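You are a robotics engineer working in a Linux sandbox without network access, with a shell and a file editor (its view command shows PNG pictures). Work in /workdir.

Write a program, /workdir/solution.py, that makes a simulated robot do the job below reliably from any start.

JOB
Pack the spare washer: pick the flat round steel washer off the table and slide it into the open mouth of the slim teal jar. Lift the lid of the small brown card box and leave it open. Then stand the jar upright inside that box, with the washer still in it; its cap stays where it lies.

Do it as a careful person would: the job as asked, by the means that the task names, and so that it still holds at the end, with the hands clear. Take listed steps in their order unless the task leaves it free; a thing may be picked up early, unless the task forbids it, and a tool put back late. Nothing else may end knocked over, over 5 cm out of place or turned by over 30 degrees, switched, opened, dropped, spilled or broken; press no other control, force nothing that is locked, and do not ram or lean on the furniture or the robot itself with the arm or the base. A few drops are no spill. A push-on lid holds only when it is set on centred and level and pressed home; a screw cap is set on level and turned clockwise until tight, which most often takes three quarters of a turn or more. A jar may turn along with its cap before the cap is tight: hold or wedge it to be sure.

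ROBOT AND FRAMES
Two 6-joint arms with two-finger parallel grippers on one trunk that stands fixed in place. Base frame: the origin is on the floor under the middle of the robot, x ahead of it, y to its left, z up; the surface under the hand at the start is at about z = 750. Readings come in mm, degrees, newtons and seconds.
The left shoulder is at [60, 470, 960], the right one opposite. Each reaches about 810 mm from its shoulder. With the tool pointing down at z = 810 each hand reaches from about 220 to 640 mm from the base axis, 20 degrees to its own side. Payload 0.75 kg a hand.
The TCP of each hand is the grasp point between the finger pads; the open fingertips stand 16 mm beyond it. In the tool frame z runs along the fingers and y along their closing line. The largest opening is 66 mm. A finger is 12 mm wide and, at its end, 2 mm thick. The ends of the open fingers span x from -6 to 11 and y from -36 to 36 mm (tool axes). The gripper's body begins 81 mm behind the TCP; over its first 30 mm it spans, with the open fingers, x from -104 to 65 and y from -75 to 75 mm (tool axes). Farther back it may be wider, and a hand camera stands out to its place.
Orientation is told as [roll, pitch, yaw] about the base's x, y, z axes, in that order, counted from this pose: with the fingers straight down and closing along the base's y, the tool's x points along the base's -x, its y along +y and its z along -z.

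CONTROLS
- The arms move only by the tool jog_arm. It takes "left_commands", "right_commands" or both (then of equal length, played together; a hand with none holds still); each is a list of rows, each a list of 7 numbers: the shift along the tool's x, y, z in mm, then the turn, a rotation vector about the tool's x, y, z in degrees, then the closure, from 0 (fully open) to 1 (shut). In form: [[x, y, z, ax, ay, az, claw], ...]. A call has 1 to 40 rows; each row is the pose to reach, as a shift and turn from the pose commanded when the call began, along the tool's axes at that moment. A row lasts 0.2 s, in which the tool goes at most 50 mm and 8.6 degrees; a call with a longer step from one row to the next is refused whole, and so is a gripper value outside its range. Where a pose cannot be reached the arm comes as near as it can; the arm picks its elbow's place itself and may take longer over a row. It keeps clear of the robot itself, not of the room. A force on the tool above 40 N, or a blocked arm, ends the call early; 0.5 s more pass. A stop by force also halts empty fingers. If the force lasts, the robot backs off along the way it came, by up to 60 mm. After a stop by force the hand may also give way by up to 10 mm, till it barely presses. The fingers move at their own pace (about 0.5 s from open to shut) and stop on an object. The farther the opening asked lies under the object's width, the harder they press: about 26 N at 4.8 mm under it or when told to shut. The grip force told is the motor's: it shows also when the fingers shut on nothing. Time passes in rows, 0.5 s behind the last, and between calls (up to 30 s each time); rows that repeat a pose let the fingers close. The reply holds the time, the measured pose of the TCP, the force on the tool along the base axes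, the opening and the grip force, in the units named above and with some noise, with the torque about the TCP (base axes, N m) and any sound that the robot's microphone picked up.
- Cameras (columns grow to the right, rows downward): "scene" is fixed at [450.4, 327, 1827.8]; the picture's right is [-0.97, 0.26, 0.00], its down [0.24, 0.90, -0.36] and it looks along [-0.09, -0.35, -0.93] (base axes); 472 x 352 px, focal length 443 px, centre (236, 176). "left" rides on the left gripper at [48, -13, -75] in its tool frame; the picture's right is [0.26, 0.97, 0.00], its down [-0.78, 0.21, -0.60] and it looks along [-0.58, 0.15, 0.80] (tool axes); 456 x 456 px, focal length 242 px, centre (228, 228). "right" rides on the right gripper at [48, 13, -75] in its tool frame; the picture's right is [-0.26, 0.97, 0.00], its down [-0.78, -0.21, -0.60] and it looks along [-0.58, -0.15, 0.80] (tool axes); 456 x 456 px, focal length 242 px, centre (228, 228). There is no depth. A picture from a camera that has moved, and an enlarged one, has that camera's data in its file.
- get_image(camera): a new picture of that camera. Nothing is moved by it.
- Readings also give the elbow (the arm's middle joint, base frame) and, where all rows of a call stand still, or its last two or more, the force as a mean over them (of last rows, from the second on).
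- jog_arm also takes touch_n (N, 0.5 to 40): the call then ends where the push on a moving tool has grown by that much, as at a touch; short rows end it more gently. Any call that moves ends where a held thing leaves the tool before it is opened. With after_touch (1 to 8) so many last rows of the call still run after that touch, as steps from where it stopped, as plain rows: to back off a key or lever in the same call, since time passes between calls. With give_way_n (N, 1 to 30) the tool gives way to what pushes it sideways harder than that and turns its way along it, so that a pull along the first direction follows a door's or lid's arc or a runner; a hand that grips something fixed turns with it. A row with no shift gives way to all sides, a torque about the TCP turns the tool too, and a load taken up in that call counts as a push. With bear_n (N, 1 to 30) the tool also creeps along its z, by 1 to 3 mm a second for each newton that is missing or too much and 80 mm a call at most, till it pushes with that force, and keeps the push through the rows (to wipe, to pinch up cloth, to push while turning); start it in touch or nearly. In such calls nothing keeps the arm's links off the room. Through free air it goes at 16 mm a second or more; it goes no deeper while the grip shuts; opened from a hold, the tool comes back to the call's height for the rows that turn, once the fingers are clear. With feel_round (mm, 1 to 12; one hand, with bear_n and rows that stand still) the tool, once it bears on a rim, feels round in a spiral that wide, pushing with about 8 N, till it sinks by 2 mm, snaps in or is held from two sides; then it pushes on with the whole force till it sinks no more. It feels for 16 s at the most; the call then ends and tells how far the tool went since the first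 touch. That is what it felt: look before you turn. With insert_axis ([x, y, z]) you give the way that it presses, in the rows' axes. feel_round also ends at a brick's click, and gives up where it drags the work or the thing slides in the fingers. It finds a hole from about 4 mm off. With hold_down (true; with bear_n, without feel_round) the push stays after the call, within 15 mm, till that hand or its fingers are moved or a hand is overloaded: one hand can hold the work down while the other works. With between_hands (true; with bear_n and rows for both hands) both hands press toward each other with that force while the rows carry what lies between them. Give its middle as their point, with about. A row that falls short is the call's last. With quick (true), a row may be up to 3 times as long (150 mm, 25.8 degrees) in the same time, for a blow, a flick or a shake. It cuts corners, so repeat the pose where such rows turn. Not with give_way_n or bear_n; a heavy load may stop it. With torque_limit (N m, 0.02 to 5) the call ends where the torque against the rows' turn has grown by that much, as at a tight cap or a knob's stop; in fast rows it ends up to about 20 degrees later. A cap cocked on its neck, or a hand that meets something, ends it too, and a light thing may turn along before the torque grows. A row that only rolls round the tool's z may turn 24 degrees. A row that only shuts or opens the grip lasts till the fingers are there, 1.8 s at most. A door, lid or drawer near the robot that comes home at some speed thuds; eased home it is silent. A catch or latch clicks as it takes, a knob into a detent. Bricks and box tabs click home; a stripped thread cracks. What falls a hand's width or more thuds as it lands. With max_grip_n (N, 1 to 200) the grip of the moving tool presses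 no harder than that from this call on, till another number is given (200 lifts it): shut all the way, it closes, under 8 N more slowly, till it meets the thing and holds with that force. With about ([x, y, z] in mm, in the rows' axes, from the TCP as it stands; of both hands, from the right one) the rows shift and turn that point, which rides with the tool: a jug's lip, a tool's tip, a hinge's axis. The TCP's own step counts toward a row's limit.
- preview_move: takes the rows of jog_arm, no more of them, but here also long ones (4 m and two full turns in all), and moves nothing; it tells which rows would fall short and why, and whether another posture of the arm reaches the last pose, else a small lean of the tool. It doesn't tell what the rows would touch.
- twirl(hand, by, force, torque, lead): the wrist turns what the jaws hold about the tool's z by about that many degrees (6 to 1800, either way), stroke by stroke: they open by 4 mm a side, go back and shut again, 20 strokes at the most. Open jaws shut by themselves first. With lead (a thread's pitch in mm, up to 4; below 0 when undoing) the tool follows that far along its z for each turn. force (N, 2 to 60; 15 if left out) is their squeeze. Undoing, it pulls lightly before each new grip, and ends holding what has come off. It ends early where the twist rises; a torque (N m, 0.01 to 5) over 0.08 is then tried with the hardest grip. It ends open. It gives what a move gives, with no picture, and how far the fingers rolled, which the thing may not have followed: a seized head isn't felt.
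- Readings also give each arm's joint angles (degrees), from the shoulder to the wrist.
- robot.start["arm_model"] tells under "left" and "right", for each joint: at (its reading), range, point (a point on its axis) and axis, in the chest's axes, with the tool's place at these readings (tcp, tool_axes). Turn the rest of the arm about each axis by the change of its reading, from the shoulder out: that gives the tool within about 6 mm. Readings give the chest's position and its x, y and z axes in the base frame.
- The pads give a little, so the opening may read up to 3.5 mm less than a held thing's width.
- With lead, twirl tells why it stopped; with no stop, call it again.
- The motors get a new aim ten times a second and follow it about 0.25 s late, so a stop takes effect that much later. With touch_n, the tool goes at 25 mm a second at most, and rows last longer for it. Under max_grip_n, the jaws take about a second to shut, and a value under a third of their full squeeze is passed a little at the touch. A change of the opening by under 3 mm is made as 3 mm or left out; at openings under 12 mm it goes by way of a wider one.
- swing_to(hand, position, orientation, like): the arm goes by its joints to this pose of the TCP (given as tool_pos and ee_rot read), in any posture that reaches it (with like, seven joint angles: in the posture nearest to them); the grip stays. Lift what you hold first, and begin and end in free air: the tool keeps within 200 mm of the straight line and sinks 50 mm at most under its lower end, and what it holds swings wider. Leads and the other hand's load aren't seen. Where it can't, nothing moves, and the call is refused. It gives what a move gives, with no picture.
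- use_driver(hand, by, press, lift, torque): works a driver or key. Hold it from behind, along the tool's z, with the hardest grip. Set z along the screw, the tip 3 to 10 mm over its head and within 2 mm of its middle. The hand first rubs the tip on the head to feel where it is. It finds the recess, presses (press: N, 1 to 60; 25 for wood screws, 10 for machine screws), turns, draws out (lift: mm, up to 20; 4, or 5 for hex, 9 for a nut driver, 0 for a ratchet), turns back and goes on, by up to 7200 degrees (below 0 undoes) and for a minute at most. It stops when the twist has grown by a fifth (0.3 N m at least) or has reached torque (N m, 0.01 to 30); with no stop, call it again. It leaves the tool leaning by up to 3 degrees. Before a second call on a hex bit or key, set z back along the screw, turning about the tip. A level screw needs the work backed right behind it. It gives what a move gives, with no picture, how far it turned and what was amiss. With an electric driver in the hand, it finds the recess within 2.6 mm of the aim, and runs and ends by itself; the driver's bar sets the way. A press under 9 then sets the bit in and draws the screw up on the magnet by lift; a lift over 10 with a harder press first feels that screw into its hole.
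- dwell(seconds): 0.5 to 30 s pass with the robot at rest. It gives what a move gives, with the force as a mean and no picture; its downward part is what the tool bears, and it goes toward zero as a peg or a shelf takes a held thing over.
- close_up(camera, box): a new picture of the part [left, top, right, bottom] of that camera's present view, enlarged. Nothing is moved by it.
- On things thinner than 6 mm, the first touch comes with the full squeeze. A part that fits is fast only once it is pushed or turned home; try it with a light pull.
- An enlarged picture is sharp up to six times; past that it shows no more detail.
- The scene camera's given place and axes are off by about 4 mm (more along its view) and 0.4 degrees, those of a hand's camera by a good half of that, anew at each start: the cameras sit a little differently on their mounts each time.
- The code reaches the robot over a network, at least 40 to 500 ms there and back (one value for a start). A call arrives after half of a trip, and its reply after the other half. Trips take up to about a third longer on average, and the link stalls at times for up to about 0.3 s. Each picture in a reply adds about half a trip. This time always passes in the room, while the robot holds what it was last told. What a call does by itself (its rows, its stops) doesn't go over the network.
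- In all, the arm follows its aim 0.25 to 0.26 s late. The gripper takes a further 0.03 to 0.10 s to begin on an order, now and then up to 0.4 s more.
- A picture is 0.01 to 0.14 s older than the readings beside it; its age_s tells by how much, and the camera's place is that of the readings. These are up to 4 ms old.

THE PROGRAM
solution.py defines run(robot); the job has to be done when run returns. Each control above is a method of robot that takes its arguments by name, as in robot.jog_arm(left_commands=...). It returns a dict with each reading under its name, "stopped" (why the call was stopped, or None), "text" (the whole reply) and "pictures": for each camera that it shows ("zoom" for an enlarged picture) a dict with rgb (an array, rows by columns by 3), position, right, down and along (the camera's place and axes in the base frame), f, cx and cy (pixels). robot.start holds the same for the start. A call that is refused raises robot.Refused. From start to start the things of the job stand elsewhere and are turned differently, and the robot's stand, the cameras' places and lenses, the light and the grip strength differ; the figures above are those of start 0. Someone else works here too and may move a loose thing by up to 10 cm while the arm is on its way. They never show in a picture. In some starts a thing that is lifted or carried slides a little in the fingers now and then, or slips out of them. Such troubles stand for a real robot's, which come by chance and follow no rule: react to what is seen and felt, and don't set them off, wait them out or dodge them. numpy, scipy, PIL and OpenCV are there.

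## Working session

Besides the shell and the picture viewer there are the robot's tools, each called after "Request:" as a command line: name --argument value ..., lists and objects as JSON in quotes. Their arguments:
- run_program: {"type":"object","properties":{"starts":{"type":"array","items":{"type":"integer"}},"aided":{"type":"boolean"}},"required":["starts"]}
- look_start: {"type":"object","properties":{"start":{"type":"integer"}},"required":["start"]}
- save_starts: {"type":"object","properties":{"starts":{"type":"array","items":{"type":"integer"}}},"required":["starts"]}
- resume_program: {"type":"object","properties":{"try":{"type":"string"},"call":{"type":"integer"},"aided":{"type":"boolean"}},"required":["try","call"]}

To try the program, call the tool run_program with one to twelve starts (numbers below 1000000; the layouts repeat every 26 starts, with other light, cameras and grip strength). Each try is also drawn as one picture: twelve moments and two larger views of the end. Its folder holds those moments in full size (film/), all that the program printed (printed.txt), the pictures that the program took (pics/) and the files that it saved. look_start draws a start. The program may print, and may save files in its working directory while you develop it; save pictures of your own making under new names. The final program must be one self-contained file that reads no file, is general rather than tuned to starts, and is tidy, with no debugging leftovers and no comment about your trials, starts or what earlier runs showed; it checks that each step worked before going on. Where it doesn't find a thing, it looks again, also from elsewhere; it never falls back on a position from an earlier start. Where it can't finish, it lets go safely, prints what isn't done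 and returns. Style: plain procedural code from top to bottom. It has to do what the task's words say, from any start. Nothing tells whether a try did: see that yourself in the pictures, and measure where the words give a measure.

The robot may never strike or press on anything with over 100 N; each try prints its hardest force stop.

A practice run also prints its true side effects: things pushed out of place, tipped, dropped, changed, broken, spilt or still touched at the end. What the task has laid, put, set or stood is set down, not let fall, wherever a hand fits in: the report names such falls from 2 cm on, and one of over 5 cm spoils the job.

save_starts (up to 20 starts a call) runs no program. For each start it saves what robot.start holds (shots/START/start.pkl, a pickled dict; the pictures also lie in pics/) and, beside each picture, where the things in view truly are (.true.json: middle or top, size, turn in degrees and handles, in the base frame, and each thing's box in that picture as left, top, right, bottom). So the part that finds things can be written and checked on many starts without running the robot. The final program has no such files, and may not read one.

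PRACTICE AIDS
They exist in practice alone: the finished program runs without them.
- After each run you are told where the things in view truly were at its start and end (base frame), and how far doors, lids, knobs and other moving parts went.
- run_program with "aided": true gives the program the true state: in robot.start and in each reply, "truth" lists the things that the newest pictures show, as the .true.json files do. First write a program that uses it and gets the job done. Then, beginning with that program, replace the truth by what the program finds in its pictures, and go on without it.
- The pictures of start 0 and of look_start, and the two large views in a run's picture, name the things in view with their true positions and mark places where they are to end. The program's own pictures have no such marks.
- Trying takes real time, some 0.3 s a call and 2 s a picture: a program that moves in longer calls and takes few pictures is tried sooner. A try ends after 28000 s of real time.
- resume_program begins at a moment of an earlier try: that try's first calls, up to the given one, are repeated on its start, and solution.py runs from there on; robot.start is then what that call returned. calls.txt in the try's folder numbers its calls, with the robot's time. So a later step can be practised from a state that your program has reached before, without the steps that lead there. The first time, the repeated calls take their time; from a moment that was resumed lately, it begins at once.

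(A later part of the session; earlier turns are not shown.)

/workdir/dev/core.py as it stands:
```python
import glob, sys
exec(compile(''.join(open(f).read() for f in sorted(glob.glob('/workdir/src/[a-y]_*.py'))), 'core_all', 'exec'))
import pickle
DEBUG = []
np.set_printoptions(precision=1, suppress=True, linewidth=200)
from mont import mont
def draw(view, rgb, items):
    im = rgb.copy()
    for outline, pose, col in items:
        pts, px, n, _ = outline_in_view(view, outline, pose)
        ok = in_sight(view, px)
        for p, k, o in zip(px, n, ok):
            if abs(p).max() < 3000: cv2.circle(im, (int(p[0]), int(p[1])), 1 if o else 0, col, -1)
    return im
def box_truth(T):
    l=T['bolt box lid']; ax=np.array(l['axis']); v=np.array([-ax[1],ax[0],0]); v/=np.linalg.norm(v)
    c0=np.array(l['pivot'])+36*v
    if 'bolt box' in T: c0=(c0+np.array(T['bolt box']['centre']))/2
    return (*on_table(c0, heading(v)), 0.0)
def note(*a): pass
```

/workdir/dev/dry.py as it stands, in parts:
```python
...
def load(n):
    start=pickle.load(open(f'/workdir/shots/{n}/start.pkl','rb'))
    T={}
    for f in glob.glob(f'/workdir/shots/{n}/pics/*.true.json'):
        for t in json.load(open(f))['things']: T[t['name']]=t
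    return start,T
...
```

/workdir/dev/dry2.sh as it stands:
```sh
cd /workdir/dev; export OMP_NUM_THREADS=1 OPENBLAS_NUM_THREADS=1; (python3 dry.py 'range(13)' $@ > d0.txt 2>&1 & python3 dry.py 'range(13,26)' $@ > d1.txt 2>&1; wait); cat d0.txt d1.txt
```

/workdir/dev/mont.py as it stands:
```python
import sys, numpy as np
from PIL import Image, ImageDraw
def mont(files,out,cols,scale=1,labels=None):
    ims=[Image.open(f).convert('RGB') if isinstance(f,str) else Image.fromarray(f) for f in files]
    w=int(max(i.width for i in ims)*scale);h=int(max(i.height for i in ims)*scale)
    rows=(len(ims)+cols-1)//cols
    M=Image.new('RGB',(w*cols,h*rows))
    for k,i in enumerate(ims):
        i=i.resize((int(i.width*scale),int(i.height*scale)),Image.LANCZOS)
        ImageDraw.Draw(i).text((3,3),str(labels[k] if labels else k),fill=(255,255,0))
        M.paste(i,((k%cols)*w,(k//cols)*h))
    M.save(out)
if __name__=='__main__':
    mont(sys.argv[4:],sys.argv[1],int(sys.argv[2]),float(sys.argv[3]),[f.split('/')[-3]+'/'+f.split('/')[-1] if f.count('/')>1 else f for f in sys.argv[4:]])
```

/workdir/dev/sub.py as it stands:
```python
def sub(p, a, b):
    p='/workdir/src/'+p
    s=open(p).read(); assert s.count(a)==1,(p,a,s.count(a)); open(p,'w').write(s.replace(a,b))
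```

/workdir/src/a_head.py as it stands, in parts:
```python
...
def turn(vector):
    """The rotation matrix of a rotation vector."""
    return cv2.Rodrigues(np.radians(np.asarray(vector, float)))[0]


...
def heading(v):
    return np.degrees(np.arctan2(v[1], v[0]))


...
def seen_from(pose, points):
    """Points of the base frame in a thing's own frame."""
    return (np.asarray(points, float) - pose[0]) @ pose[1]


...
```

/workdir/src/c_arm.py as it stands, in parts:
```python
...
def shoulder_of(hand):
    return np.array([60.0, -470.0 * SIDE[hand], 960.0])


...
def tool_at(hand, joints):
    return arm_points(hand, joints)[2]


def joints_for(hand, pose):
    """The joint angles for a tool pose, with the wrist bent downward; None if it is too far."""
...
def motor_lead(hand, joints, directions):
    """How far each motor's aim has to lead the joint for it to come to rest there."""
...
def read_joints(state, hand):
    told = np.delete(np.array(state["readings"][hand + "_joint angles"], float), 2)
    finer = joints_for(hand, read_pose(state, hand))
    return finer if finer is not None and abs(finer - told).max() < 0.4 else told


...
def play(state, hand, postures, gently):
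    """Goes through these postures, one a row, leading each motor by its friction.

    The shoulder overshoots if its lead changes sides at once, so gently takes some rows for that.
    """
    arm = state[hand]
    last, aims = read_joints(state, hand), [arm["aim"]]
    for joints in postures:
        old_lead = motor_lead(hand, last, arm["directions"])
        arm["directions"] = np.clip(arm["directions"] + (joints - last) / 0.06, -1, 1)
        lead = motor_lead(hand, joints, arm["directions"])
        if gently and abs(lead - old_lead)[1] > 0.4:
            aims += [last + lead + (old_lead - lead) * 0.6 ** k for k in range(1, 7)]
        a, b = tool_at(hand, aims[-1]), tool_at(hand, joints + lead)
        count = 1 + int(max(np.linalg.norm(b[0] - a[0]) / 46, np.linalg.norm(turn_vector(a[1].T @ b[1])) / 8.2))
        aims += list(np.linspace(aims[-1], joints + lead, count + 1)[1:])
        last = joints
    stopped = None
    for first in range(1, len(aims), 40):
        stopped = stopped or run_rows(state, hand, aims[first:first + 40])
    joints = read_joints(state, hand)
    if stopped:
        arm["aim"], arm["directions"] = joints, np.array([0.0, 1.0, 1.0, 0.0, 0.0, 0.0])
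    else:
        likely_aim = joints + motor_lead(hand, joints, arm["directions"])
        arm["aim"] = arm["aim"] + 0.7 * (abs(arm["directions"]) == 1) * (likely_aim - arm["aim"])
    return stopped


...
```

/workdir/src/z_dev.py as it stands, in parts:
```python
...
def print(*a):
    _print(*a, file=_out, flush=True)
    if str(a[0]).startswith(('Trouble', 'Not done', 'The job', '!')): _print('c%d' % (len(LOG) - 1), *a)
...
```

```bash
cd /workdir/dev && python3 - <<'E'
from core import *
np.set_printoptions(precision=2)
for run in ('020_start12','018_start12'):
  L=pickle.load(open(f'/workdir/runs/{run}/log.pkl','rb'))['log']
  last={}
  for i,(n,kw,r) in enumerate(L):
    if n!='jog_arm': continue
    h='left' if 'left_commands' in kw else 'right'
    st={'readings':r}; j=read_joints(st,h)
    p=last.get(h)
    if p and p[0] and not r['stopped']:
        row=np.array(kw[h+'_commands'][-1]); d=np.clip((j-p[1])/0.3,-1,1)
        aim=tool_at(h,j+motor_lead(h,j,d))
        R0=aim[1]@turn(row[3:6]).T; p0=aim[0]-R0@row[:3]
        j0=joints_for(h,(p0,R0))
        print(run,i,'moved',j-p[1],'origin-measured',j0-p[1],p0-tool_at(h,p[1])[0],'mid',motor_lead(h,p[1],0)[1])
    last[h]=(r['stopped'],j)
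E
```

```text
020_start12 10 moved [ -0.49   5.   -13.2   -0.73   4.94   3.5 ] origin-measured [-0.1  -0.56 -1.83 -0.12  0.5   0.55] [ 2.89  0.23 18.  ] mid -1.696397586819061
020_start12 17 moved [-0.53  4.69 -9.63 -0.37  3.55  1.89] origin-measured [ 0.01 -1.3   0.31  0.13 -0.26 -0.29] [-0.54 -0.13 13.35] mid -1.6896107023622096
020_start12 23 moved [-0.04 -0.81  2.55  0.13 -0.98 -0.44] origin-measured [-0.35 -1.62  0.31  0.45 -0.86 -0.69] [ 3.1   2.8  18.35] mid -1.6840211160849388
020_start12 28 moved [ 0.06 -0.25  2.48 -0.1  -0.01 -0.36] origin-measured [-0.43 -0.12 -1.56  0.24  1.01  0.12] [ 2.2   2.95 11.07] mid -1.6889332087594882
020_start12 33 moved [ 0.13 -2.7   6.59  0.46 -1.97 -1.11] origin-measured [-0.5  -0.67 -0.48  0.4  -0.26 -0.14] [ 4.01  3.94 12.07] mid -1.7022135522882833
018_start12 76 moved [-17.07 -68.1   54.13 -33.79  29.42 -29.59] origin-measured [ 0.19 -0.07 -1.16  0.38  0.07  0.07] [ 0.65 -3.57  9.36] mid -1.6874475627812826
018_start12 87 moved [-17.72 -67.98  55.21 -34.67  29.86 147.82] origin-measured [ 0.19 -0.27 -0.85  0.16  0.21  0.15] [-0.6  -2.78  8.91] mid -1.6882122777218724
018_start12 101 moved [ 16.04 -13.91  23.55 -64.3    3.38 180.45] origin-measured [ 0.31 -0.32 -1.03 -0.01  0.07  0.35] [ 0.9  -4.43 10.73] mid -1.732596383544004
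```

```bash
cd /workdir/dev && python3 - <<'E'
from sub import sub
sub('c_arm.py','''        arm["aim"], arm["directions"] = joints, np.array([0.0, 1.0, 1.0, 0.0, 0.0, 0.0])''','''        arm["aim"], arm["directions"] = joints + 0.6 * motor_lead(hand, joints, 0), np.zeros(6)''')
E
time bash dry2.sh; python3 - <<'E'
from dry import *
for n in range(26):
    s,T=load(n); b=box_truth(T)
    print(n,'washer',np.array(T['washer']['centre'][:2]),'jar',np.array(T['teal ribbed jar']['centre'][:2]),'box',b[0][:2],round(heading(b[1][:,0])),'toL',round(heading(seen_from(b,shoulder_of('left')))),round(np.linalg.norm((b[0]-shoulder_of('left'))[:2])),'toR',round(heading(seen_from(b,shoulder_of('right')))),round(np.linalg.norm((b[0]-shoulder_of('right'))[:2])), 'cap',np.array(T['teal jar cap']['centre'][:2]) if 'teal jar cap' in T else [k for k in T if 'cap' in k or 'lid' in k])
E
```

```text
0   reach right 0 0 0 1.0 | reach right 0 50 0 1.0 | hook ('left', [0, 48, 24, -1]) 1.0 | grip left 40 0.4 (30, 485) [(80, 485)] gap 62 114s cpu 1
1   reach right 0 10 0 1.0 | reach right 0 40 0 1.0 | hook ('left', [0, 48, 0, -1]) 1.0 | grip left 40 1.5 (20, 466) [(60, 387)] gap 76 121s cpu 2
2   reach right 0 0 0 1.0 | reach right 0 50 0 1.0 | hook ('left', [0, 24, 0, -1]) 1.0 | grip left 35 1.5 (-30, 387) [(-80, 574)] gap 88 103s cpu 1
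3   reach right 0 0 0 1.0 | reach right 0 55 0 1.0 | hook ('left', [0, 42, 0, -1]) 1.0 | grip left 35 1.5 (10, 466) [(50, 387)] gap 73 107s cpu 1
4   reach right 0 0 -60 1.0 | reach right 0 20 0 1.0 | hook ('left', [-75, 36, 0, -1]) 1.0 | grip left 35 1.5 (-30, 406) [(-80, 485)] gap 93 98s cpu 2
5   reach right 0 0 0 1.0 | reach right 0 40 0 1.0 | hook ('left', [0, 30, 0, -1]) 1.0 | grip left 35 1.5 (-30, 406) [(-80, 574)] gap 95 105s cpu 2
6   reach right 0 0 0 1.0 | reach right 0 30 0 1.0 | hook ('left', [0, 42, 0, 1]) 1.0 | grip left 35 1.5 (150, 387) [(100, 485)] gap 152 103s cpu 1
7   reach right 0 0 0 1.0 | reach right 0 50 0 1.0 | hook ('left', [0, 42, 24, 1]) 1.0 | grip left 35 1.5 (160, 406) [(110, 485)] gap 127 98s cpu 1
8   reach right 0 0 0 1.0 | reach right 0 20 0 1.0 | hook ('left', [75, 42, 0, 1]) 1.0 | grip left 40 1.0 (-140, 406) [(-90, 485)] gap 54 106s cpu 2
9   reach right 0 0 0 1.0 | reach right 0 55 0 1.0 | hook ('left', [0, 30, 0, 1]) 1.0 | grip left 35 1.5 (160, 466) [(110, 466)] gap 204 107s cpu 1
10   reach right 0 0 0 1.0 | reach right 0 25 0 1.0 | hook ('left', [-20, 42, 0, 1]) 1.0 | grip left 35 1.5 (140, 387) [(90, 406)] gap 92 116s cpu 2
11   reach right 0 0 0 1.0 | reach right 0 60 0 1.0 | hook ('left', [0, 30, 0, -1]) 1.0 | grip left 35 1.5 (-160, 387) [(-110, 387)] gap 107 119s cpu 1
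12   reach right 0 0 0 1.0 | reach right 0 20 0 1.0 | hook ('left', [60, 42, 0, 1]) 1.0 | grip left 40 1.0 (-170, 387) [(140, 485)] gap 138 115s cpu 1
13   reach right 0 0 0 1.0 | reach right 0 60 0 1.0 | hook ('left', [0, 48, 0, 1]) 1.0 | grip left 35 1.5 (140, 406) [(90, 485)] gap 112 103s cpu 1
14   reach right -40 30 0 1.0 | reach right 0 20 0 1.0 | hook ('left', [90, 36, 0, -1]) 0.4 | grip left 35 1.5 (-130, 387) [(-80, 485)] gap 87 116s cpu 3
15   reach right 0 0 0 1.0 | reach right 0 20 0 1.0 | hook ('left', [0, 42, 0, -1]) 1.0 | grip left 35 1.5 (-10, 485) [(60, 406)] gap 52 126s cpu 2
16   reach right 0 0 0 1.0 | reach right 0 20 0 1.0 | hook ('left', [0, 42, 0, -1]) 1.0 | grip left 35 1.5 (0, 466) [(50, 387)] gap 105 111s cpu 1
17   reach right 0 0 0 1.0 | reach right 0 30 0 1.0 | hook ('left', [20, 42, 24, 1]) 1.0 | grip left 40 1.0 (140, 574) [(100, 387)] gap 145 109s cpu 1
18   reach right 0 0 0 1.0 | reach right 0 30 0 1.0 | hook ('left', [0, 42, 24, 1]) 1.0 | grip left 45 1.0 (140, 485) [(90, 485)] gap 155 117s cpu 1
19   reach right 0 0 0 1.0 | reach right 0 20 0 1.0 | hook ('left', [-60, 36, 0, 1]) 1.0 | grip left 40 1.5 (40, 406) [(90, 338)] gap 81 101s cpu 2
20   reach right 0 15 0 1.0 | reach right 0 45 0 1.0 | hook ('left', [-20, 42, 24, 1]) 1.0 | grip left 40 1.0 (140, 338) [(90, 406)] gap 86 112s cpu 2
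21   reach right 0 0 0 1.0 | reach right 0 20 0 1.0 | hook ('left', [0, 42, 0, 1]) 1.0 | grip left 35 1.5 (150, 338) [(100, 485)] gap 54 100s cpu 2
22   reach right 0 0 0 1.0 | reach right 0 20 0 1.0 | hook ('left', [0, 24, 24, -1]) 1.0 | grip left 35 1.5 (50, 485) [(90, 338)] gap 93 110s cpu 2
23   reach right 0 0 0 1.0 | reach right 0 25 0 1.0 | hook ('left', [0, 42, 0, 1]) 1.0 | grip left 35 1.5 (0, 485) [(60, 406)] gap 65 132s cpu 2
24   reach right 0 0 0 1.0 | reach right 0 30 0 1.0 | hook ('left', [0, 36, 24, 1]) 1.0 | grip left 35 1.5 (120, 406) [(80, 485)] gap 109 120s cpu 1
25   reach right 0 0 0 1.0 | reach right 0 40 0 1.0 | hook ('left', [0, 42, 0, -1]) 1.0 | grip left 35 1.5 (30, 485) [(80, 485)] gap 77 107s cpu 2
0 washer [ 277. -200.] jar [357. 175.] box [662.3 155.7] 173 toL -20 679 toR 54 868 cap ['bolt box lid']
1 washer [ 555. -142.] jar [450.  74.] box [655.  269.3] -179 toL -20 628 toR 50 949 cap ['bolt box lid']
2 washer [400. -43.] jar [377. 153.] box [528.  314.2] -69 toL -130 493 toR -52 913 cap ['bolt box lid']
3 washer [ 310. -155.] jar [394. 164.] box [568.1 328.2] -160 toL -36 528 toR 37 946 cap ['bolt box lid']
4 washer [ 431. -151.] jar [338. -63.] box [474.1 165. ] -54 toL -162 514 toR -69 758 cap ['bolt box lid']
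5 washer [ 263. -149.] jar [361. 114.] box [481.  262.4] -69 toL -137 469 toR -51 845 cap ['bolt box lid']
6 washer [ 316. -213.] jar [380.  78.] box [538.2 251.3] 116 toL 39 526 toR 120 865 cap ['bolt box lid']
7 washer [ 452. -290.] jar [434. 119.] box [597.3 195. ] 91 toL 62 604 toR 140 855 cap ['bolt box lid']
8 washer [ 264. -332.] jar [463. -74.] box [454.2 102.8] -17 toL 154 539 toR -108 695 cap ['bolt box lid']
9 washer [ 373. -139.] jar [459. 135.] box [594.7 370.4] 112 toL 58 544 toR 126 996 cap ['bolt box lid']
10 washer [ 476. -170.] jar [327.  74.] box [568.6 191.8] 145 toL 7 580 toR 88 835 cap ['bolt box lid']
11 washer [ 371. -264.] jar [395. 193.] box [500.  323.2] 13 toL 148 464 toR -132 907 cap ['bolt box lid']
12 washer [ 464. -126.] jar [353.   2.] box [666.  211.8] 62 toL 95 659 toR 166 912 cap ['bolt box lid']
13 washer [ 422. -133.] jar [431. 158.] box [604.9 174.7] 115 toL 37 620 toR 115 844 cap ['bolt box lid']
14 washer [ 368. -142.] jar [418. -55.] box [452.2 145.2] -43 toL -177 509 toR -80 730 cap ['bolt box lid']
15 washer [ 502. -281.] jar [396.  -4.] box [488.2 223. ] -129 toL -81 494 toR 7 815 cap ['bolt box lid']
16 washer [ 446. -258.] jar [352. -74.] box [517.  342.5] -153 toL -43 474 toR 33 932 cap ['bolt box lid']
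17 washer [ 384. -260.] jar [511. -45.] box [694.5 265.3] 123 toL 39 667 toR 106 971 cap ['bolt box lid']
18 washer [ 366. -199.] jar [531. -50.] box [646.2 230. ] 131 toL 26 633 toR 99 913 cap ['bolt box lid']
19 washer [ 315. -285.] jar [265.  14.] box [457.   -9.9] -179 toL -52 623 toR 48 608 cap ['bolt box lid']
20 washer [ 602. -201.] jar [462.  78.] box [603.3 111. ] 140 toL 6 651 toR 87 795 cap ['bolt box lid']
21 washer [ 366. -150.] jar [271.   8.] box [451.8  26.9] 84 toL 47 591 toR 148 633 cap ['bolt box lid']
22 washer [ 423. -203.] jar [258. -54.] box [421.   26.1] -179 toL -52 572 toR 53 614 cap ['bolt box lid']
23 washer [ 519. -227.] jar [450.   0.] box [493.  196.2] -130 toL -83 512 toR 7 795 cap ['bolt box lid']
24 washer [ 575. -256.] jar [387.  57.] box [627.9 256.7] 147 toL 13 607 toR 85 922 cap ['bolt box lid']
25 washer [ 497. -258.] jar [454.  78.] box [454.9 239. ] -167 toL -43 458 toR 48 812 cap ['bolt box lid']
real	0m23.401s
user	0m42.530s
sys	0m0.118s
```

```bash
cd /workdir && for s in 3 10 12; do echo "== $s"; sed -n '/^grip/,$p' runs/018_start$s/dev.txt | grep -v settle | cut -c1-200; done
```

```text
== 3
== 10
== 12sed: can't read runs/018_start3/dev.txt: No such file or directory
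sed: can't read runs/018_start10/dev.txt: No such file or directory
sed: can't read runs/018_start12/dev.txt: No such file or directory
```

```bash
cd /workdir && for s in 3 10 12; do echo "== $s"; sed -n '/^grip/,$p' runs/018_start$s/printed.txt | grep -v settle | cut -c1-200; done
```

```text
== 3
grip left 35 1.5
22 c65 fix left jar 0.86 [ 7.6 -1.9  5.5] [-0.6 -1.2  0. ]
23 c68 fix left jar 0.89 [0.2 2.7 0.5] [0.3 0.  0. ]
24 c70 fix left jar 0.89 [ 0.4 -0.8  0.2] [-0.1 -0.1 -0. ]
25 c72 fix left jar 0.88 [1.2 1.  0.5] [ 0.1 -0.2  0. ]
shut on jar 54.9
26 c76 watch box 0.97 [ 7.5 -5.8 -9.8] [ 0.2 -1.1 -2. ] 116.1
27 c76 watch jar 0.96 [ 3.2 -2.8  4.6] [-0.2  0.3 -0. ]
   foot [133.6  36.7  28. ] tilt [-0.4 -0.3] eye [412.1   5.8 235.8] true centre [134.4  34.3 121. ] foot [133.5  34.6  28. ] z [774.0, 969.0] tilt 0 lid 117.3
28 c78 watch box 0.91 [-1.9 -0.9  0.7] [-0.1  0.3  0.2] 115.8
29 c78 watch jar 0.98 [ 0.8  0.8 -3.3] [-0.3  0.3  0. ]
   foot [ 4.7 -0.3 66.2] tilt [-0.3 -0.2] eye [411.6   4.2 232. ] true centre [  8.2  -0.9 163. ] foot [ 7.3 -0.6 69. ] z [815.0, 1011.0] tilt 0 lid 117.3
30 c81 watch box 1.0 [ 3.8 -1.6 11.6] [-0.2  0.6 -1.1] 116.7
31 c81 watch jar 0.88 [-1.5  2.7 -0.3] [ 0.1 -0.8  0. ]
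32 c82 watch box 0.98 [0.2 0.3 0.1] [ 0.1 -0.1  0.1] 117.1
33 c82 watch jar 0.88 [-2.1  0.9  0. ] [-0.2 -0.7  0. ]
factors [0.9943960962415669, 0.9895360379490312]
   foot [ 7.5 -0.4 66.9] tilt [ 0.6 -0.2] eye [212.9 262.9 192.4] true centre [  8.2  -0.9 163. ] foot [ 7.3 -0.6 69. ] z [815.0, 1011.0] tilt 0 lid 117.3
34 c84 watch box 0.97 [ 0.5  0.1 -0.1] [ 0.1 -0.1 -0.1] 117.1
35 c84 watch jar 0.87 [ 1.   3.1 -0.7] [-0.1  0.   0. ]
   foot [-0.4 -2.6 62.5] tilt [0.3 0.6] eye [212.9 262.8 193. ] true centre [  0.6  -1.3 159. ] foot [ 0.2 -2.2 65. ] z [811.0, 1006.0] tilt 0 lid 117.3
36 c86 watch box 0.98 [ 0.   0.  -0.1] [ 0.1 -0.  -0.1] 117.1
37 c86 watch jar 0.89 [ 0.8  4.1 -1.8] [ 0.5  0.  -0. ]
   foot [-1.8 -4.1 57.5] tilt [0.3 0.6] eye [212.5 262.9 193.5] true centre [ -0.7  -1.9 155. ] foot [ 0.6 -1.3 61. ] z [807.0, 1003.0] tilt 1 lid 117.3
38 c88 watch box 0.97 [ 0.  -0.2  0.1] [-0.  -0.1  0.1] 117.2
39 c88 watch jar 0.87 [ 0.8  2.2 -1.2] [-0.1  0.  -0. ]
   foot [-1.2 -4.6 56.3] tilt [0.3 0.5] eye [212.5 262.7 193.3] true centre [ -0.1  -3.2 154. ] foot [ 1.5 -1.6 60. ] z [805.0, 1002.0] tilt 1 lid 117.3
   nudge 1.1838342445578354 -0.11195600123302854
40 c91 watch box 0.97 [-0.   0.3 -0.1] [0.  0.  0.1] 117.2
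41 c91 watch jar 0.88 [ 2.1  3.  -0.8] [-0.1 -0.4 -0. ]
   foot [-2.4 -6.2 39.4] tilt [0.6 0.3] eye [213.  262.6 193.5] true centre [ -0.5  -4.1 137. ] foot [ 1.5 -1.6 43. ] z [788.0, 986.0] tilt 2 lid 117.4
   down 4.7760130664293 [-1.3 -6.2 34.6] true centre [ -0.5  -4.1 132. ] foot [ 0.9 -0.3 39. ] z [783.0, 981.0] tilt 2 lid 117.4
   down 4.594372164296487 [-1.7 -6.  30. ] true centre [ -1.4  -3.7 128. ] foot [ 0.  0. 34.] z [778.0, 977.0] tilt 3 lid 117.4
   down 4.5017929236823875 [-2.6 -5.8 25.5] true centre [ -2.3  -3.4 123. ] foot [ 0.3  0.9 30. ] z [774.0, 973.0] tilt 3 lid 117.4
   down 2.0992898162469373 [-4.9 -5.2 23.4] true centre [ -2.3  -3.4 121. ] foot [-0.9  0.3 28. ] z [772.0, 971.0] tilt 2 lid 117.4
   down 0.19481445503879513 [-5.4 -4.8 23.2] true centre [ -2.3  -3.4 121. ] foot [-0.9  0.3 28. ] z [772.0, 970.0] tilt 2 lid 117.4
42 c99 watch box 0.99 [-0.2 -0.7  0.3] [-0.  -0.1 -0.2] 117.4
43 c99 watch jar 0.59 [-0.3  4.9 13.5] [0.8 1.2 0. ]
end [-6.9 -9.5 36.7] [ -8.   -6.5 231.7] 117.4 true centre [  0.   0. 122.] foot [ 0.9 -0.3 28. ] z [774.0, 970.0] tilt 1 lid 117.5
Trouble: the jar does not stand in the box
44 c125 search left jar 0.79 [-7.8 -1.3  9.4] [-1.2  2.2  0. ]
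45 c128 watch box 0.94 [22.  16.7 -6.1] [ 1.5 -2.3  3. ] 117.3
46 c128 watch jar 0.69 [ 7.8  6.2 24. ] [-0.3  0.7  0. ]
end [-0.5  8.3 23.5] [ -3.1   8.5 218.5] 117.3 true centre [  0.   0. 122.] foot [ 0.9 -0.3 28. ] z [774.0, 970.0] tilt 1 lid 117.5
The job is done.
== 10
grip left 35 1.5
22 c65 fix left jar 0.85 [1.  6.8 3.7] [ 0.1 -0.4  0. ]
23 c68 fix left jar 0.82 [-0.9 -1.6 -0.1] [ 0.1 -0.  -0. ]
24 c70 fix left jar 0.81 [ 0.  -0.2  0. ] [-0.  0.  0.]
25 c74 fix left jar 0.76 [-0.  -0.2  0.1] [ 0.  0. -0.]
shut on jar 55.0
26 c78 watch box 0.97 [-12.5   6.2  -0.1] [ 0.7 -0.3  1.9] 117.5
27 c78 watch jar 0.86 [1.8 1.4 1.9] [-1.1 -0.3 -0. ]
   foot [ 78.1 105.7  25.7] tilt [ 0.6 -0.6] eye [-195.5  225.3  279.3] true centre [ 75.1 105.8 122. ] foot [ 73.7 106.   29. ] z [774.0, 970.0] tilt 0 lid 117.7
28 c80 watch box 0.96 [-0.1  2.2  1.1] [0.  0.2 0.1] 117.8
29 c80 watch jar 0.93 [ 4.2  0.9 -0.9] [ 0.9  0.1 -0. ]
   foot [ 1.  -1.5 68.2] tilt [-0.4  0.5] eye [-196.4  226.9  277.8] true centre [ -2.    1.1 166. ] foot [-2.   1.1 73. ] z [819.0, 1014.0] tilt 0 lid 117.7
30 c82 watch box 0.91 [  4.2 -11.7  -4.2] [-0.4  0.8 -1.4] 117.4
31 c82 watch jar 0.75 [ 3.6  1.2 -1.7] [-0.3 -0.4  0. ]
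32 c83 watch box 0.93 [ 0.4  0.4 -0.4] [0.1 0.  0. ] 117.4
33 c83 watch jar 0.95 [ 3.3  1.1 -1.4] [-0.  -0.6 -0. ]
factors [0.9856045982612927, 0.994145777138931]
   foot [-1.   0.1 70. ] tilt [0.2 0.1] eye [  0.4 294.8 288.5] true centre [ -2.    1.1 166. ] foot [-2.   1.1 73. ] z [819.0, 1014.0] tilt 0 lid 117.7
34 c85 watch box 0.94 [-1.  -0.3  0.2] [-0.3  0.   0.2] 117.0
35 c85 watch jar 0.71 [ 1.5  3.  -3.2] [ 0.6 -0.4  0. ]
   foot [-3.6 -0.7 66.7] tilt [ 0.5 -0.2] eye [ -0.1 295.2 287.2] true centre [ -4.4  -0.6 163. ] foot [-4.4 -0.6 69. ] z [815.0, 1011.0] tilt 0 lid 117.7
36 c87 watch box 0.96 [-0.2  0.1 -0. ] [0.1 0.1 0.2] 117.2
37 c87 watch jar 0.76 [ 1.6  1.3 -1.3] [-0.1 -0.2  0. ]
   foot [-1.3  4.1 59.5] tilt [ 0.3 -0.9] eye [  1.  295.1 287.3] true centre [ -2.5   1.9 153. ] foot [-2.   1.1 60. ] z [806.0, 1001.0] tilt 0 lid 117.7
38 c89 watch box 0.94 [0.1 0.  0.2] [ 0.1 -0.  -0. ] 117.1
39 c89 watch jar 0.78 [ 3.2  3.9 -3.5] [ 0.7 -0.6  0. ]
   foot [-0.1  3.  54.4] tilt [0.2 0.1] eye [  1.1 294.6 287.7] true centre [ -0.9   3.  148. ] foot [-0.6  0.8 55. ] z [800.0, 996.0] tilt 1 lid 117.7
40 c91 watch box 0.91 [-1.  -0.6  1. ] [-0.   0.2 -0.2] 116.9
41 c91 watch jar 0.72 [ 2.7  4.4 -4.8] [ 0.6 -0.3 -0. ]
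   foot [ 0.6  2.5 40.9] tilt [-0.3 -0.1] eye [  0.  294.2 286.1] true centre [ -0.9   3.  136. ] foot [ 0.3  1.4 42. ] z [788.0, 984.0] tilt 1 lid 117.7
   down 0.7411620341772505 [ 0.   3.5 40.1] true centre [ -0.6   4.4 136. ] foot [-0.9  3.  42. ] z [788.0, 984.0] tilt 1 lid 117.7
   down 5.938183800534716 [ 0.6  2.2 34.2] true centre [ -0.3   2.2 130. ] foot [-0.6  0.8 36. ] z [782.0, 978.0] tilt 1 lid 117.7
   down 5.026337307962535 [ 1.1  4.1 29.1] true centre [ -0.6   4.4 125. ] foot [ 0.5  2.8 31. ] z [777.0, 973.0] tilt 1 lid 117.7
   down 2.2535713825394623 [ 0.2  2.3 26.9] true centre [ -0.9   3.  122. ] foot [-1.1  1.6 29. ] z [774.0, 970.0] tilt 1 lid 117.7
   down 2.415456666547243 [-4.   1.9 24.5] true centre [ -2.3   3.3 120. ] foot [-1.1  1.6 27. ] z [772.0, 968.0] tilt 1 lid 117.7
   down 0.4131236029439833 [-3.2  1.3 24.1] true centre [ -1.7   2.5 120. ] foot [-0.6  0.8 26. ] z [772.0, 968.0] tilt 1 lid 117.7
42 c100 watch box 0.91 [ 0.6  0.7 -0.2] [0.4 0.1 0.2] 116.7
43 c100 watch jar 0.86 [ 0.3  5.7 -1.7] [ 0.9 -1.2  0. ]
end [-0.3 -3.5 22.3] [  4.    1.7 217.2] 116.7 true centre [  0.2   5.  121. ] foot [-0.3  2.2 28. ] z [772.0, 970.0] tilt 2 lid 117.8
The job is done.
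== 12
grip left 40 1.5
38 c110 fix left jar 0.82 [ 2.5  3.3 -2.5] [ 0.6 -0.   0. ]
39 c113 fix left jar 0.82 [-0.6 -0.9  0.5] [-0.1 -0.1 -0. ]
40 c117 fix left jar 0.72 [-0.1  0.7  0.2] [ 0.2 -0.  -0. ]
shut on jar 54.7
41 c122 watch box 0.91 [6.9 2.  4.4] [ 1.5  0.9 -2. ] 129.6
42 c122 watch jar 0.98 [ 0.8 15.4 -2.1] [ 1.2 -0.3 -0. ]
   foot [ 27.8 131.8  19.1] tilt [-1.1 -0.7] eye [-326.9  -58.3  187.5] true centre [ 18.9 127.  118. ] foot [ 20.8 127.7  25. ] z [770.0, 966.0] tilt 1 lid 129.7
43 c124 watch box 0.98 [0.2 0.4 0.6] [ 0.1 -0.   0.1] 129.5
44 c124 watch jar 0.92 [ 3.7 -0.7  3.8] [-0.2 -0.3 -0. ]
   foot [ 3.3 -0.8 70.8] tilt [ 0.1 -0.1] eye [-326.6  -58.2  187.8] true centre [ -2.5  -2.  166. ] foot [-2.8 -1.  73. ] z [819.0, 1014.0] tilt 0 lid 129.7
45 c126 watch box 0.93 [ 3.9 -1.2 -6.5] [-0.7 -0.5 -0.6] 131.0
46 c126 watch jar 0.96 [ 3.7 -5.1 -1.9] [0.8 0.1 0. ]
47 c127 watch box 0.96 [-0.4 -0.2  0.3] [-0.   0.2 -0.1] 130.8
48 c127 watch jar 0.93 [ 2.8 -5.4 -1.5] [ 0.8 -0.1 -0. ]
factors [0.9850578276785172, 0.9880564696460019]
   foot [-4.4 -2.3 72.7] tilt [-0.6 -0.4] eye [-232.8  189.   290.7] true centre [ -2.5  -2.  167. ] foot [-2.5 -2.  73. ] z [819.0, 1014.0] tilt 0 lid 129.7
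49 c129 watch box 0.95 [ 1.  -0.8  0.3] [-0.  -0.  -0.1] 130.8
50 c129 watch jar 0.81 [1.6 0.8 0. ] [-0.2  0.1 -0. ]
   foot [-2.2 -3.8 69.8] tilt [0.2 0.3] eye [-232.7  189.5  290.5] true centre [  2.3  -3.4 161. ] foot [ 2.  -5.6 68. ] z [813.0, 1009.0] tilt 1 lid 129.7
51 c131 watch box 0.98 [-0.  -0.1  0.1] [-0.1  0.  -0. ] 130.9
52 c131 watch jar 0.8 [ 4.4  2.7 -4.4] [ 0.2 -0.2  0. ]
   foot [-0.8 -4.1 56.8] tilt [ 0.1 -0.1] eye [-233.1  189.4  290.2] true centre [  3.9  -5.  148. ] foot [ 3.  -5.3 55. ] z [800.0, 996.0] tilt 1 lid 129.7
53 c133 watch box 0.98 [ 0.1  0.  -0.2] [-0.   0.1  0. ] 130.9
54 c133 watch jar 0.77 [ 3.7  2.1 -3.3] [ 0.2 -0.4  0. ]
   foot [-0.  -5.1 56.8] tilt [0.1 0.3] eye [-233.3  189.8  290. ] true centre [  4.3  -5.9 148. ] foot [ 3.7 -7.2 55. ] z [800.0, 996.0] tilt 1 lid 129.7
55 c135 watch box 0.99 [-0.2 -0.1  0.2] [ 0.1 -0.   0.1] 130.8
56 c135 watch jar 0.75 [ 4.3  2.7 -4.1] [ 0.1 -0.3  0. ]
   foot [-2.2 -5.3 41.1] tilt [0.5 0.1] eye [-232.2  190.   290.4] true centre [  2.   -5.6 133. ] foot [ 1.4 -6.9 39. ] z [785.0, 981.0] tilt 1 lid 129.7
   down 5.810082994259233 [-2.6 -4.9 35.3] true centre [  0.8  -5.  127. ] foot [ 0.2 -6.3 34. ] z [779.0, 975.0] tilt 1 lid 129.7
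   down 4.50549620212621 [-4.1 -3.5 30.8] true centre [ -0.5  -4.4 123. ] foot [-1.5 -4.8 29. ] z [775.0, 971.0] tilt 1 lid 129.7
   down 1.2994383337343152 [-3.2 -5.6 29.5] true centre [  0.2  -6.3 121. ] foot [-0.4 -7.6 28. ] z [773.0, 969.0] tilt 1 lid 129.7
57 c141 watch box 0.98 [ 0.3  0.2 -0.3] [ 0.1 -0.  -0. ] 130.8
58 c141 watch jar 0.92 [ 5.2  1.8 -3.9] [-0.7  0.   0. ]
end [ 0.2 -9.9 25.6] [  2.8  -9.4 220.6] 130.8 true centre [  0.2  -6.3 121. ] foot [-0.4 -7.6 28. ] z [773.0, 969.0] tilt 1 lid 129.8
The job is done.
```

```bash
cd /workdir && ls runs/018_start10 | head -70; ls runs/018_start10/film; ls runs/017_start10 runs/016_start10 | head -60; ls dev
```

```text
calls.txt
film
film.png
fit_00.jpg
fit_01.jpg
fit_02.jpg
fit_03.jpg
fit_04.jpg
fit_05.jpg
fit_06.jpg
fit_07.jpg
fit_08.jpg
fit_09.jpg
fit_10.jpg
fit_11.jpg
fit_12.jpg
fit_13.jpg
fit_14.jpg
fit_15.jpg
fit_16.jpg
fit_17.jpg
fit_18.jpg
fit_19.jpg
fit_20.jpg
fit_21.jpg
fit_22.jpg
fit_23.jpg
fit_24.jpg
fit_25.jpg
fit_26.jpg
fit_27.jpg
fit_28.jpg
fit_29.jpg
fit_30.jpg
fit_31.jpg
fit_32.jpg
fit_33.jpg
fit_34.jpg
fit_35.jpg
fit_36.jpg
fit_37.jpg
fit_38.jpg
fit_39.jpg
fit_40.jpg
fit_41.jpg
fit_42.jpg
fit_43.jpg
log.pkl
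pics
printed.txt
solution.py
00_0s.png
01_10s.png
02_22s.png
03_45s.png
04_66s.png
05_78s.png
06_93s.png
07_115s.png
08_123s.png
09_150s.png
10_182s.png
11_210s.png
runs/016_start10:
calls.txt
film
film.png
fit_00.jpg
fit_01.jpg
fit_02.jpg
fit_03.jpg
fit_04.jpg
fit_05.jpg
fit_06.jpg
fit_07.jpg
fit_08.jpg
fit_09.jpg
fit_10.jpg
fit_11.jpg
fit_12.jpg
fit_13.jpg
fit_14.jpg
fit_15.jpg
fit_16.jpg
fit_17.jpg
fit_18.jpg
fit_19.jpg
fit_20.jpg
fit_21.jpg
fit_22.jpg
fit_23.jpg
fit_24.jpg
fit_25.jpg
fit_26.jpg
log.pkl
pics
printed.txt
solution.py

runs/017_start10:
calls.txt
film
film.png
log.pkl
pics
printed.txt
solution.py
build.sh
col.py
core.py
d0.txt
d1.txt
dry.py
dry2.sh
ef.py
fing.py
fing2.py
fing3.py
fing4.py
jarprof.py
kin.py
lib0.py
lib1.py
list.py
m1.png
m2.png
m_start16.png
m_start2.png
m_start3.png
mont.py
moves.py
refit.py
sub.py
t2.py
t_cal.py
t_find.py
t_fric.py
t_fric2.py
t_geo.py
t_hook.py
t_prof.py
t_prof2.py
t_prof3.py
t_stop.py
t_top.py
t_v.py
truth.py
x1.py
x2.py
x3.py
x4.py
x5.py
x6.py
x7.py
```

View /workdir/runs/018_start10/film.png

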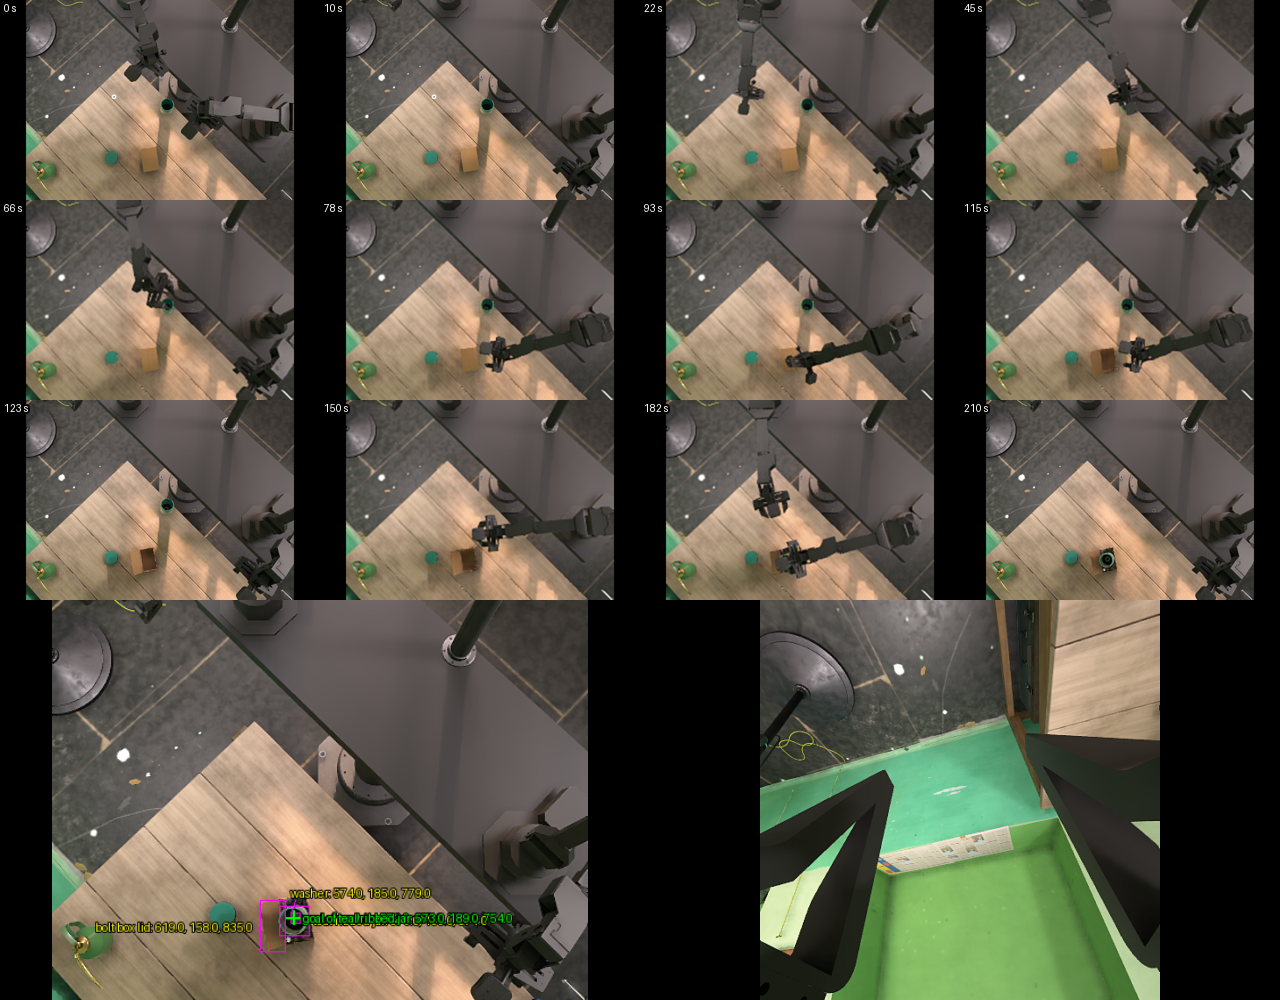

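```bash
cd /workdir && ls runs/017_start10/pics runs/016_start10/pics | tail -30; cat runs/017_start10/printed.txt | cut -c1-250 | head -40; sed -n '/^def run/,$p' dev/x5.py
```

```text
147_left.json
147_left.png
149_left.json
149_left.png
151_left.json
151_left.png

runs/017_start10/pics:
118_zoom.json
118_zoom.png
120_scene.json
120_scene.png
121_left.json
121_left.png
122_right.json
122_right.png
123_right.json
123_right.png
125_right.json
125_right.png
127_right.json
127_right.png
130_right.json
130_right.png
132_right.json
132_right.png
134_right.json
134_right.png
137_right.json
137_right.png
start [571.1, 186.7, 967.1] [12.9, -6.7, 13.3] true centre [ -4.5   2.9 120. ] foot [-1.2  1.6 26. ] z [771.0, 969.0] tilt 2 lid 121.5
bear 8 [571.2, 186.6, 967.1] [10.6, -4.9, 13.7] true centre [ -4.5   2.9 120. ] foot [-1.2  1.6 26. ] z [771.0, 969.0] tilt 2 lid 121.6
bear 15 [573.2, 185.6, 966.3] [11.5, -7.0, 20.3] true centre [ -5.3   2.3 119. ] foot [-1.2  1.6 26. ] z [770.0, 969.0] tilt 3 lid 121.6
twist [574.8, 186.7, 961.7] [12.1, -7.1, 22.1] true centre [ -5.6   1.  117. ] foot [ 0.  0. 24.] z [767.0, 967.0] tilt 3 lid 121.8
open [569.6, 188.9, 936.8] [2.5, -1.4, 4.1] true centre [ -2.8   0.5 120. ] foot [-0.2 -1.4 26. ] z [771.0, 969.0] tilt 2 lid 121.8
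back [533.3, 208.4, 974.9] [16.1, -8.7, -1.6] true centre [ -1.9  -2.5 119. ] foot [ 0.3 -2.2 26. ] z [771.0, 968.0] tilt 2 lid 121.8
wait [533.1, 208.5, 974.7] [16.8, -8.3, -1.8] true centre [ -1.9  -2.5 119. ] foot [ 0.3 -2.2 26. ] z [771.0, 968.0] tilt 2 lid 121.8
def run(robot):
    state = new_state(robot)
    h = 'left'
    state[h]['claw'] = 1.0
    def show(tag):
        robot.get_image(camera='right')
        print(tag, state['readings']['left_tool_pos'], state['readings']['left_contact_force'], true_foot())
    show('start')
    R = read_pose(state, h)[1]
    down = R.T @ -UP
    still = [[0, 0, 0, 0, 0, 0, 1]] * 10
    for f in (8, 15):
        state['readings'] = robot.jog_arm(left_commands=still, bear_n=f, insert_axis=list(down)); show('bear %d' % f)
    rows = [[0, 0, 0, *(down * a), 1] for a in (3, 6, 9, 6, 3, 0, -3, -6, -9, -6, -3, 0) * 3]
    state['readings'] = robot.jog_arm(left_commands=rows, bear_n=12, insert_axis=list(down)); show('twist')
    state['readings'] = robot.jog_arm(left_commands=[[0, 0, 0, 0, 0, 0, 0]] * 6); show('open')
    state['readings'] = robot.jog_arm(left_commands=[[0, 0, -8 * k, 0, 0, 0, 0] for k in range(1, 10)]); show('back')
    state['readings'] = robot.dwell(seconds=10); show('wait')
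```

```bash
cd /workdir && python3 dev/mont.py /tmp/m.png 4 1.0 runs/018_start10/fit_26.jpg runs/018_start10/fit_33.jpg runs/018_start10/fit_39.jpg runs/018_start10/fit_41.jpg runs/018_start10/fit_43.jpg runs/017_start10/pics/137_right.png runs/016_start10/pics/151_left.png runs/016_start10/pics/147_left.png; python3 - <<'E'
import pickle,json
L=pickle.load(open('/workdir/runs/018_start10/log.pkl','rb'))['log']
seen={}
for i,(n,k,r) in enumerate(L):
    for t in r.get('truth') or []:
        seen[t['name']]=(i,t)
for k,(i,t) in seen.items(): print(i,json.dumps(t))
E
```

```text
103 {"name": "washer", "centre": [574.0, 185.0, 779.0], "size": [24.0, 24.0, 3.0], "yaw": 131.0, "tilt": 2, "foot_top_z": [777.0, 781.0]}
103 {"name": "teal jar", "top": [572.0, 187.0, 778.0], "size": [44.0, 44.0], "yaw": 82.0}
103 {"name": "bolt box lid", "centre": [619.0, 158.0, 835.0], "handles": [[633.0, 148.0, 868.0]], "moves": "turns", "axis": [0.57, 0.82, 0.0], "pivot": [603.0, 169.0, 800.0], "now": 117.8, "shut_open": [0.0, 130.0]}
103 {"name": "teal ribbed jar", "centre": [570.0, 185.0, 871.0], "size": [64.0, 64.0, 195.0], "yaw": 82.0, "tilt": 2, "foot_top_z": [772.0, 970.0]}
103 {"name": "spares box", "top": [573.0, 189.0, 754.0], "size": [106.0, 66.0], "yaw": -125.0}
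102 {"name": "teal ribbed jar cap", "centre": [700.0, 50.0, 760.0], "size": [64.0, 64.0, 20.0], "yaw": -90.0, "tilt": 0, "foot_top_z": [750.0, 770.0]}
102 {"name": "bolt box", "centre": [573.0, 189.0, 775.0], "size": [112.0, 72.0, 50.0], "yaw": -125.0, "tilt": 0, "foot_top_z": [750.0, 800.0]}
98 {"name": "tumbler", "centre": [600.0, 557.0, 796.0], "size": [80.0, 78.0, 92.0], "yaw": -90.0, "tilt": 0, "foot_top_z": [750.0, 842.0]}
80 {"name": "oil can", "centre": [970.0, -100.0, 843.0], "size": [186.0, 78.0, 186.0], "yaw": -90.0, "tilt": 0, "foot_top_z": [750.0, 936.0], "handles": [[970.0, -191.0, 810.0]]}
```

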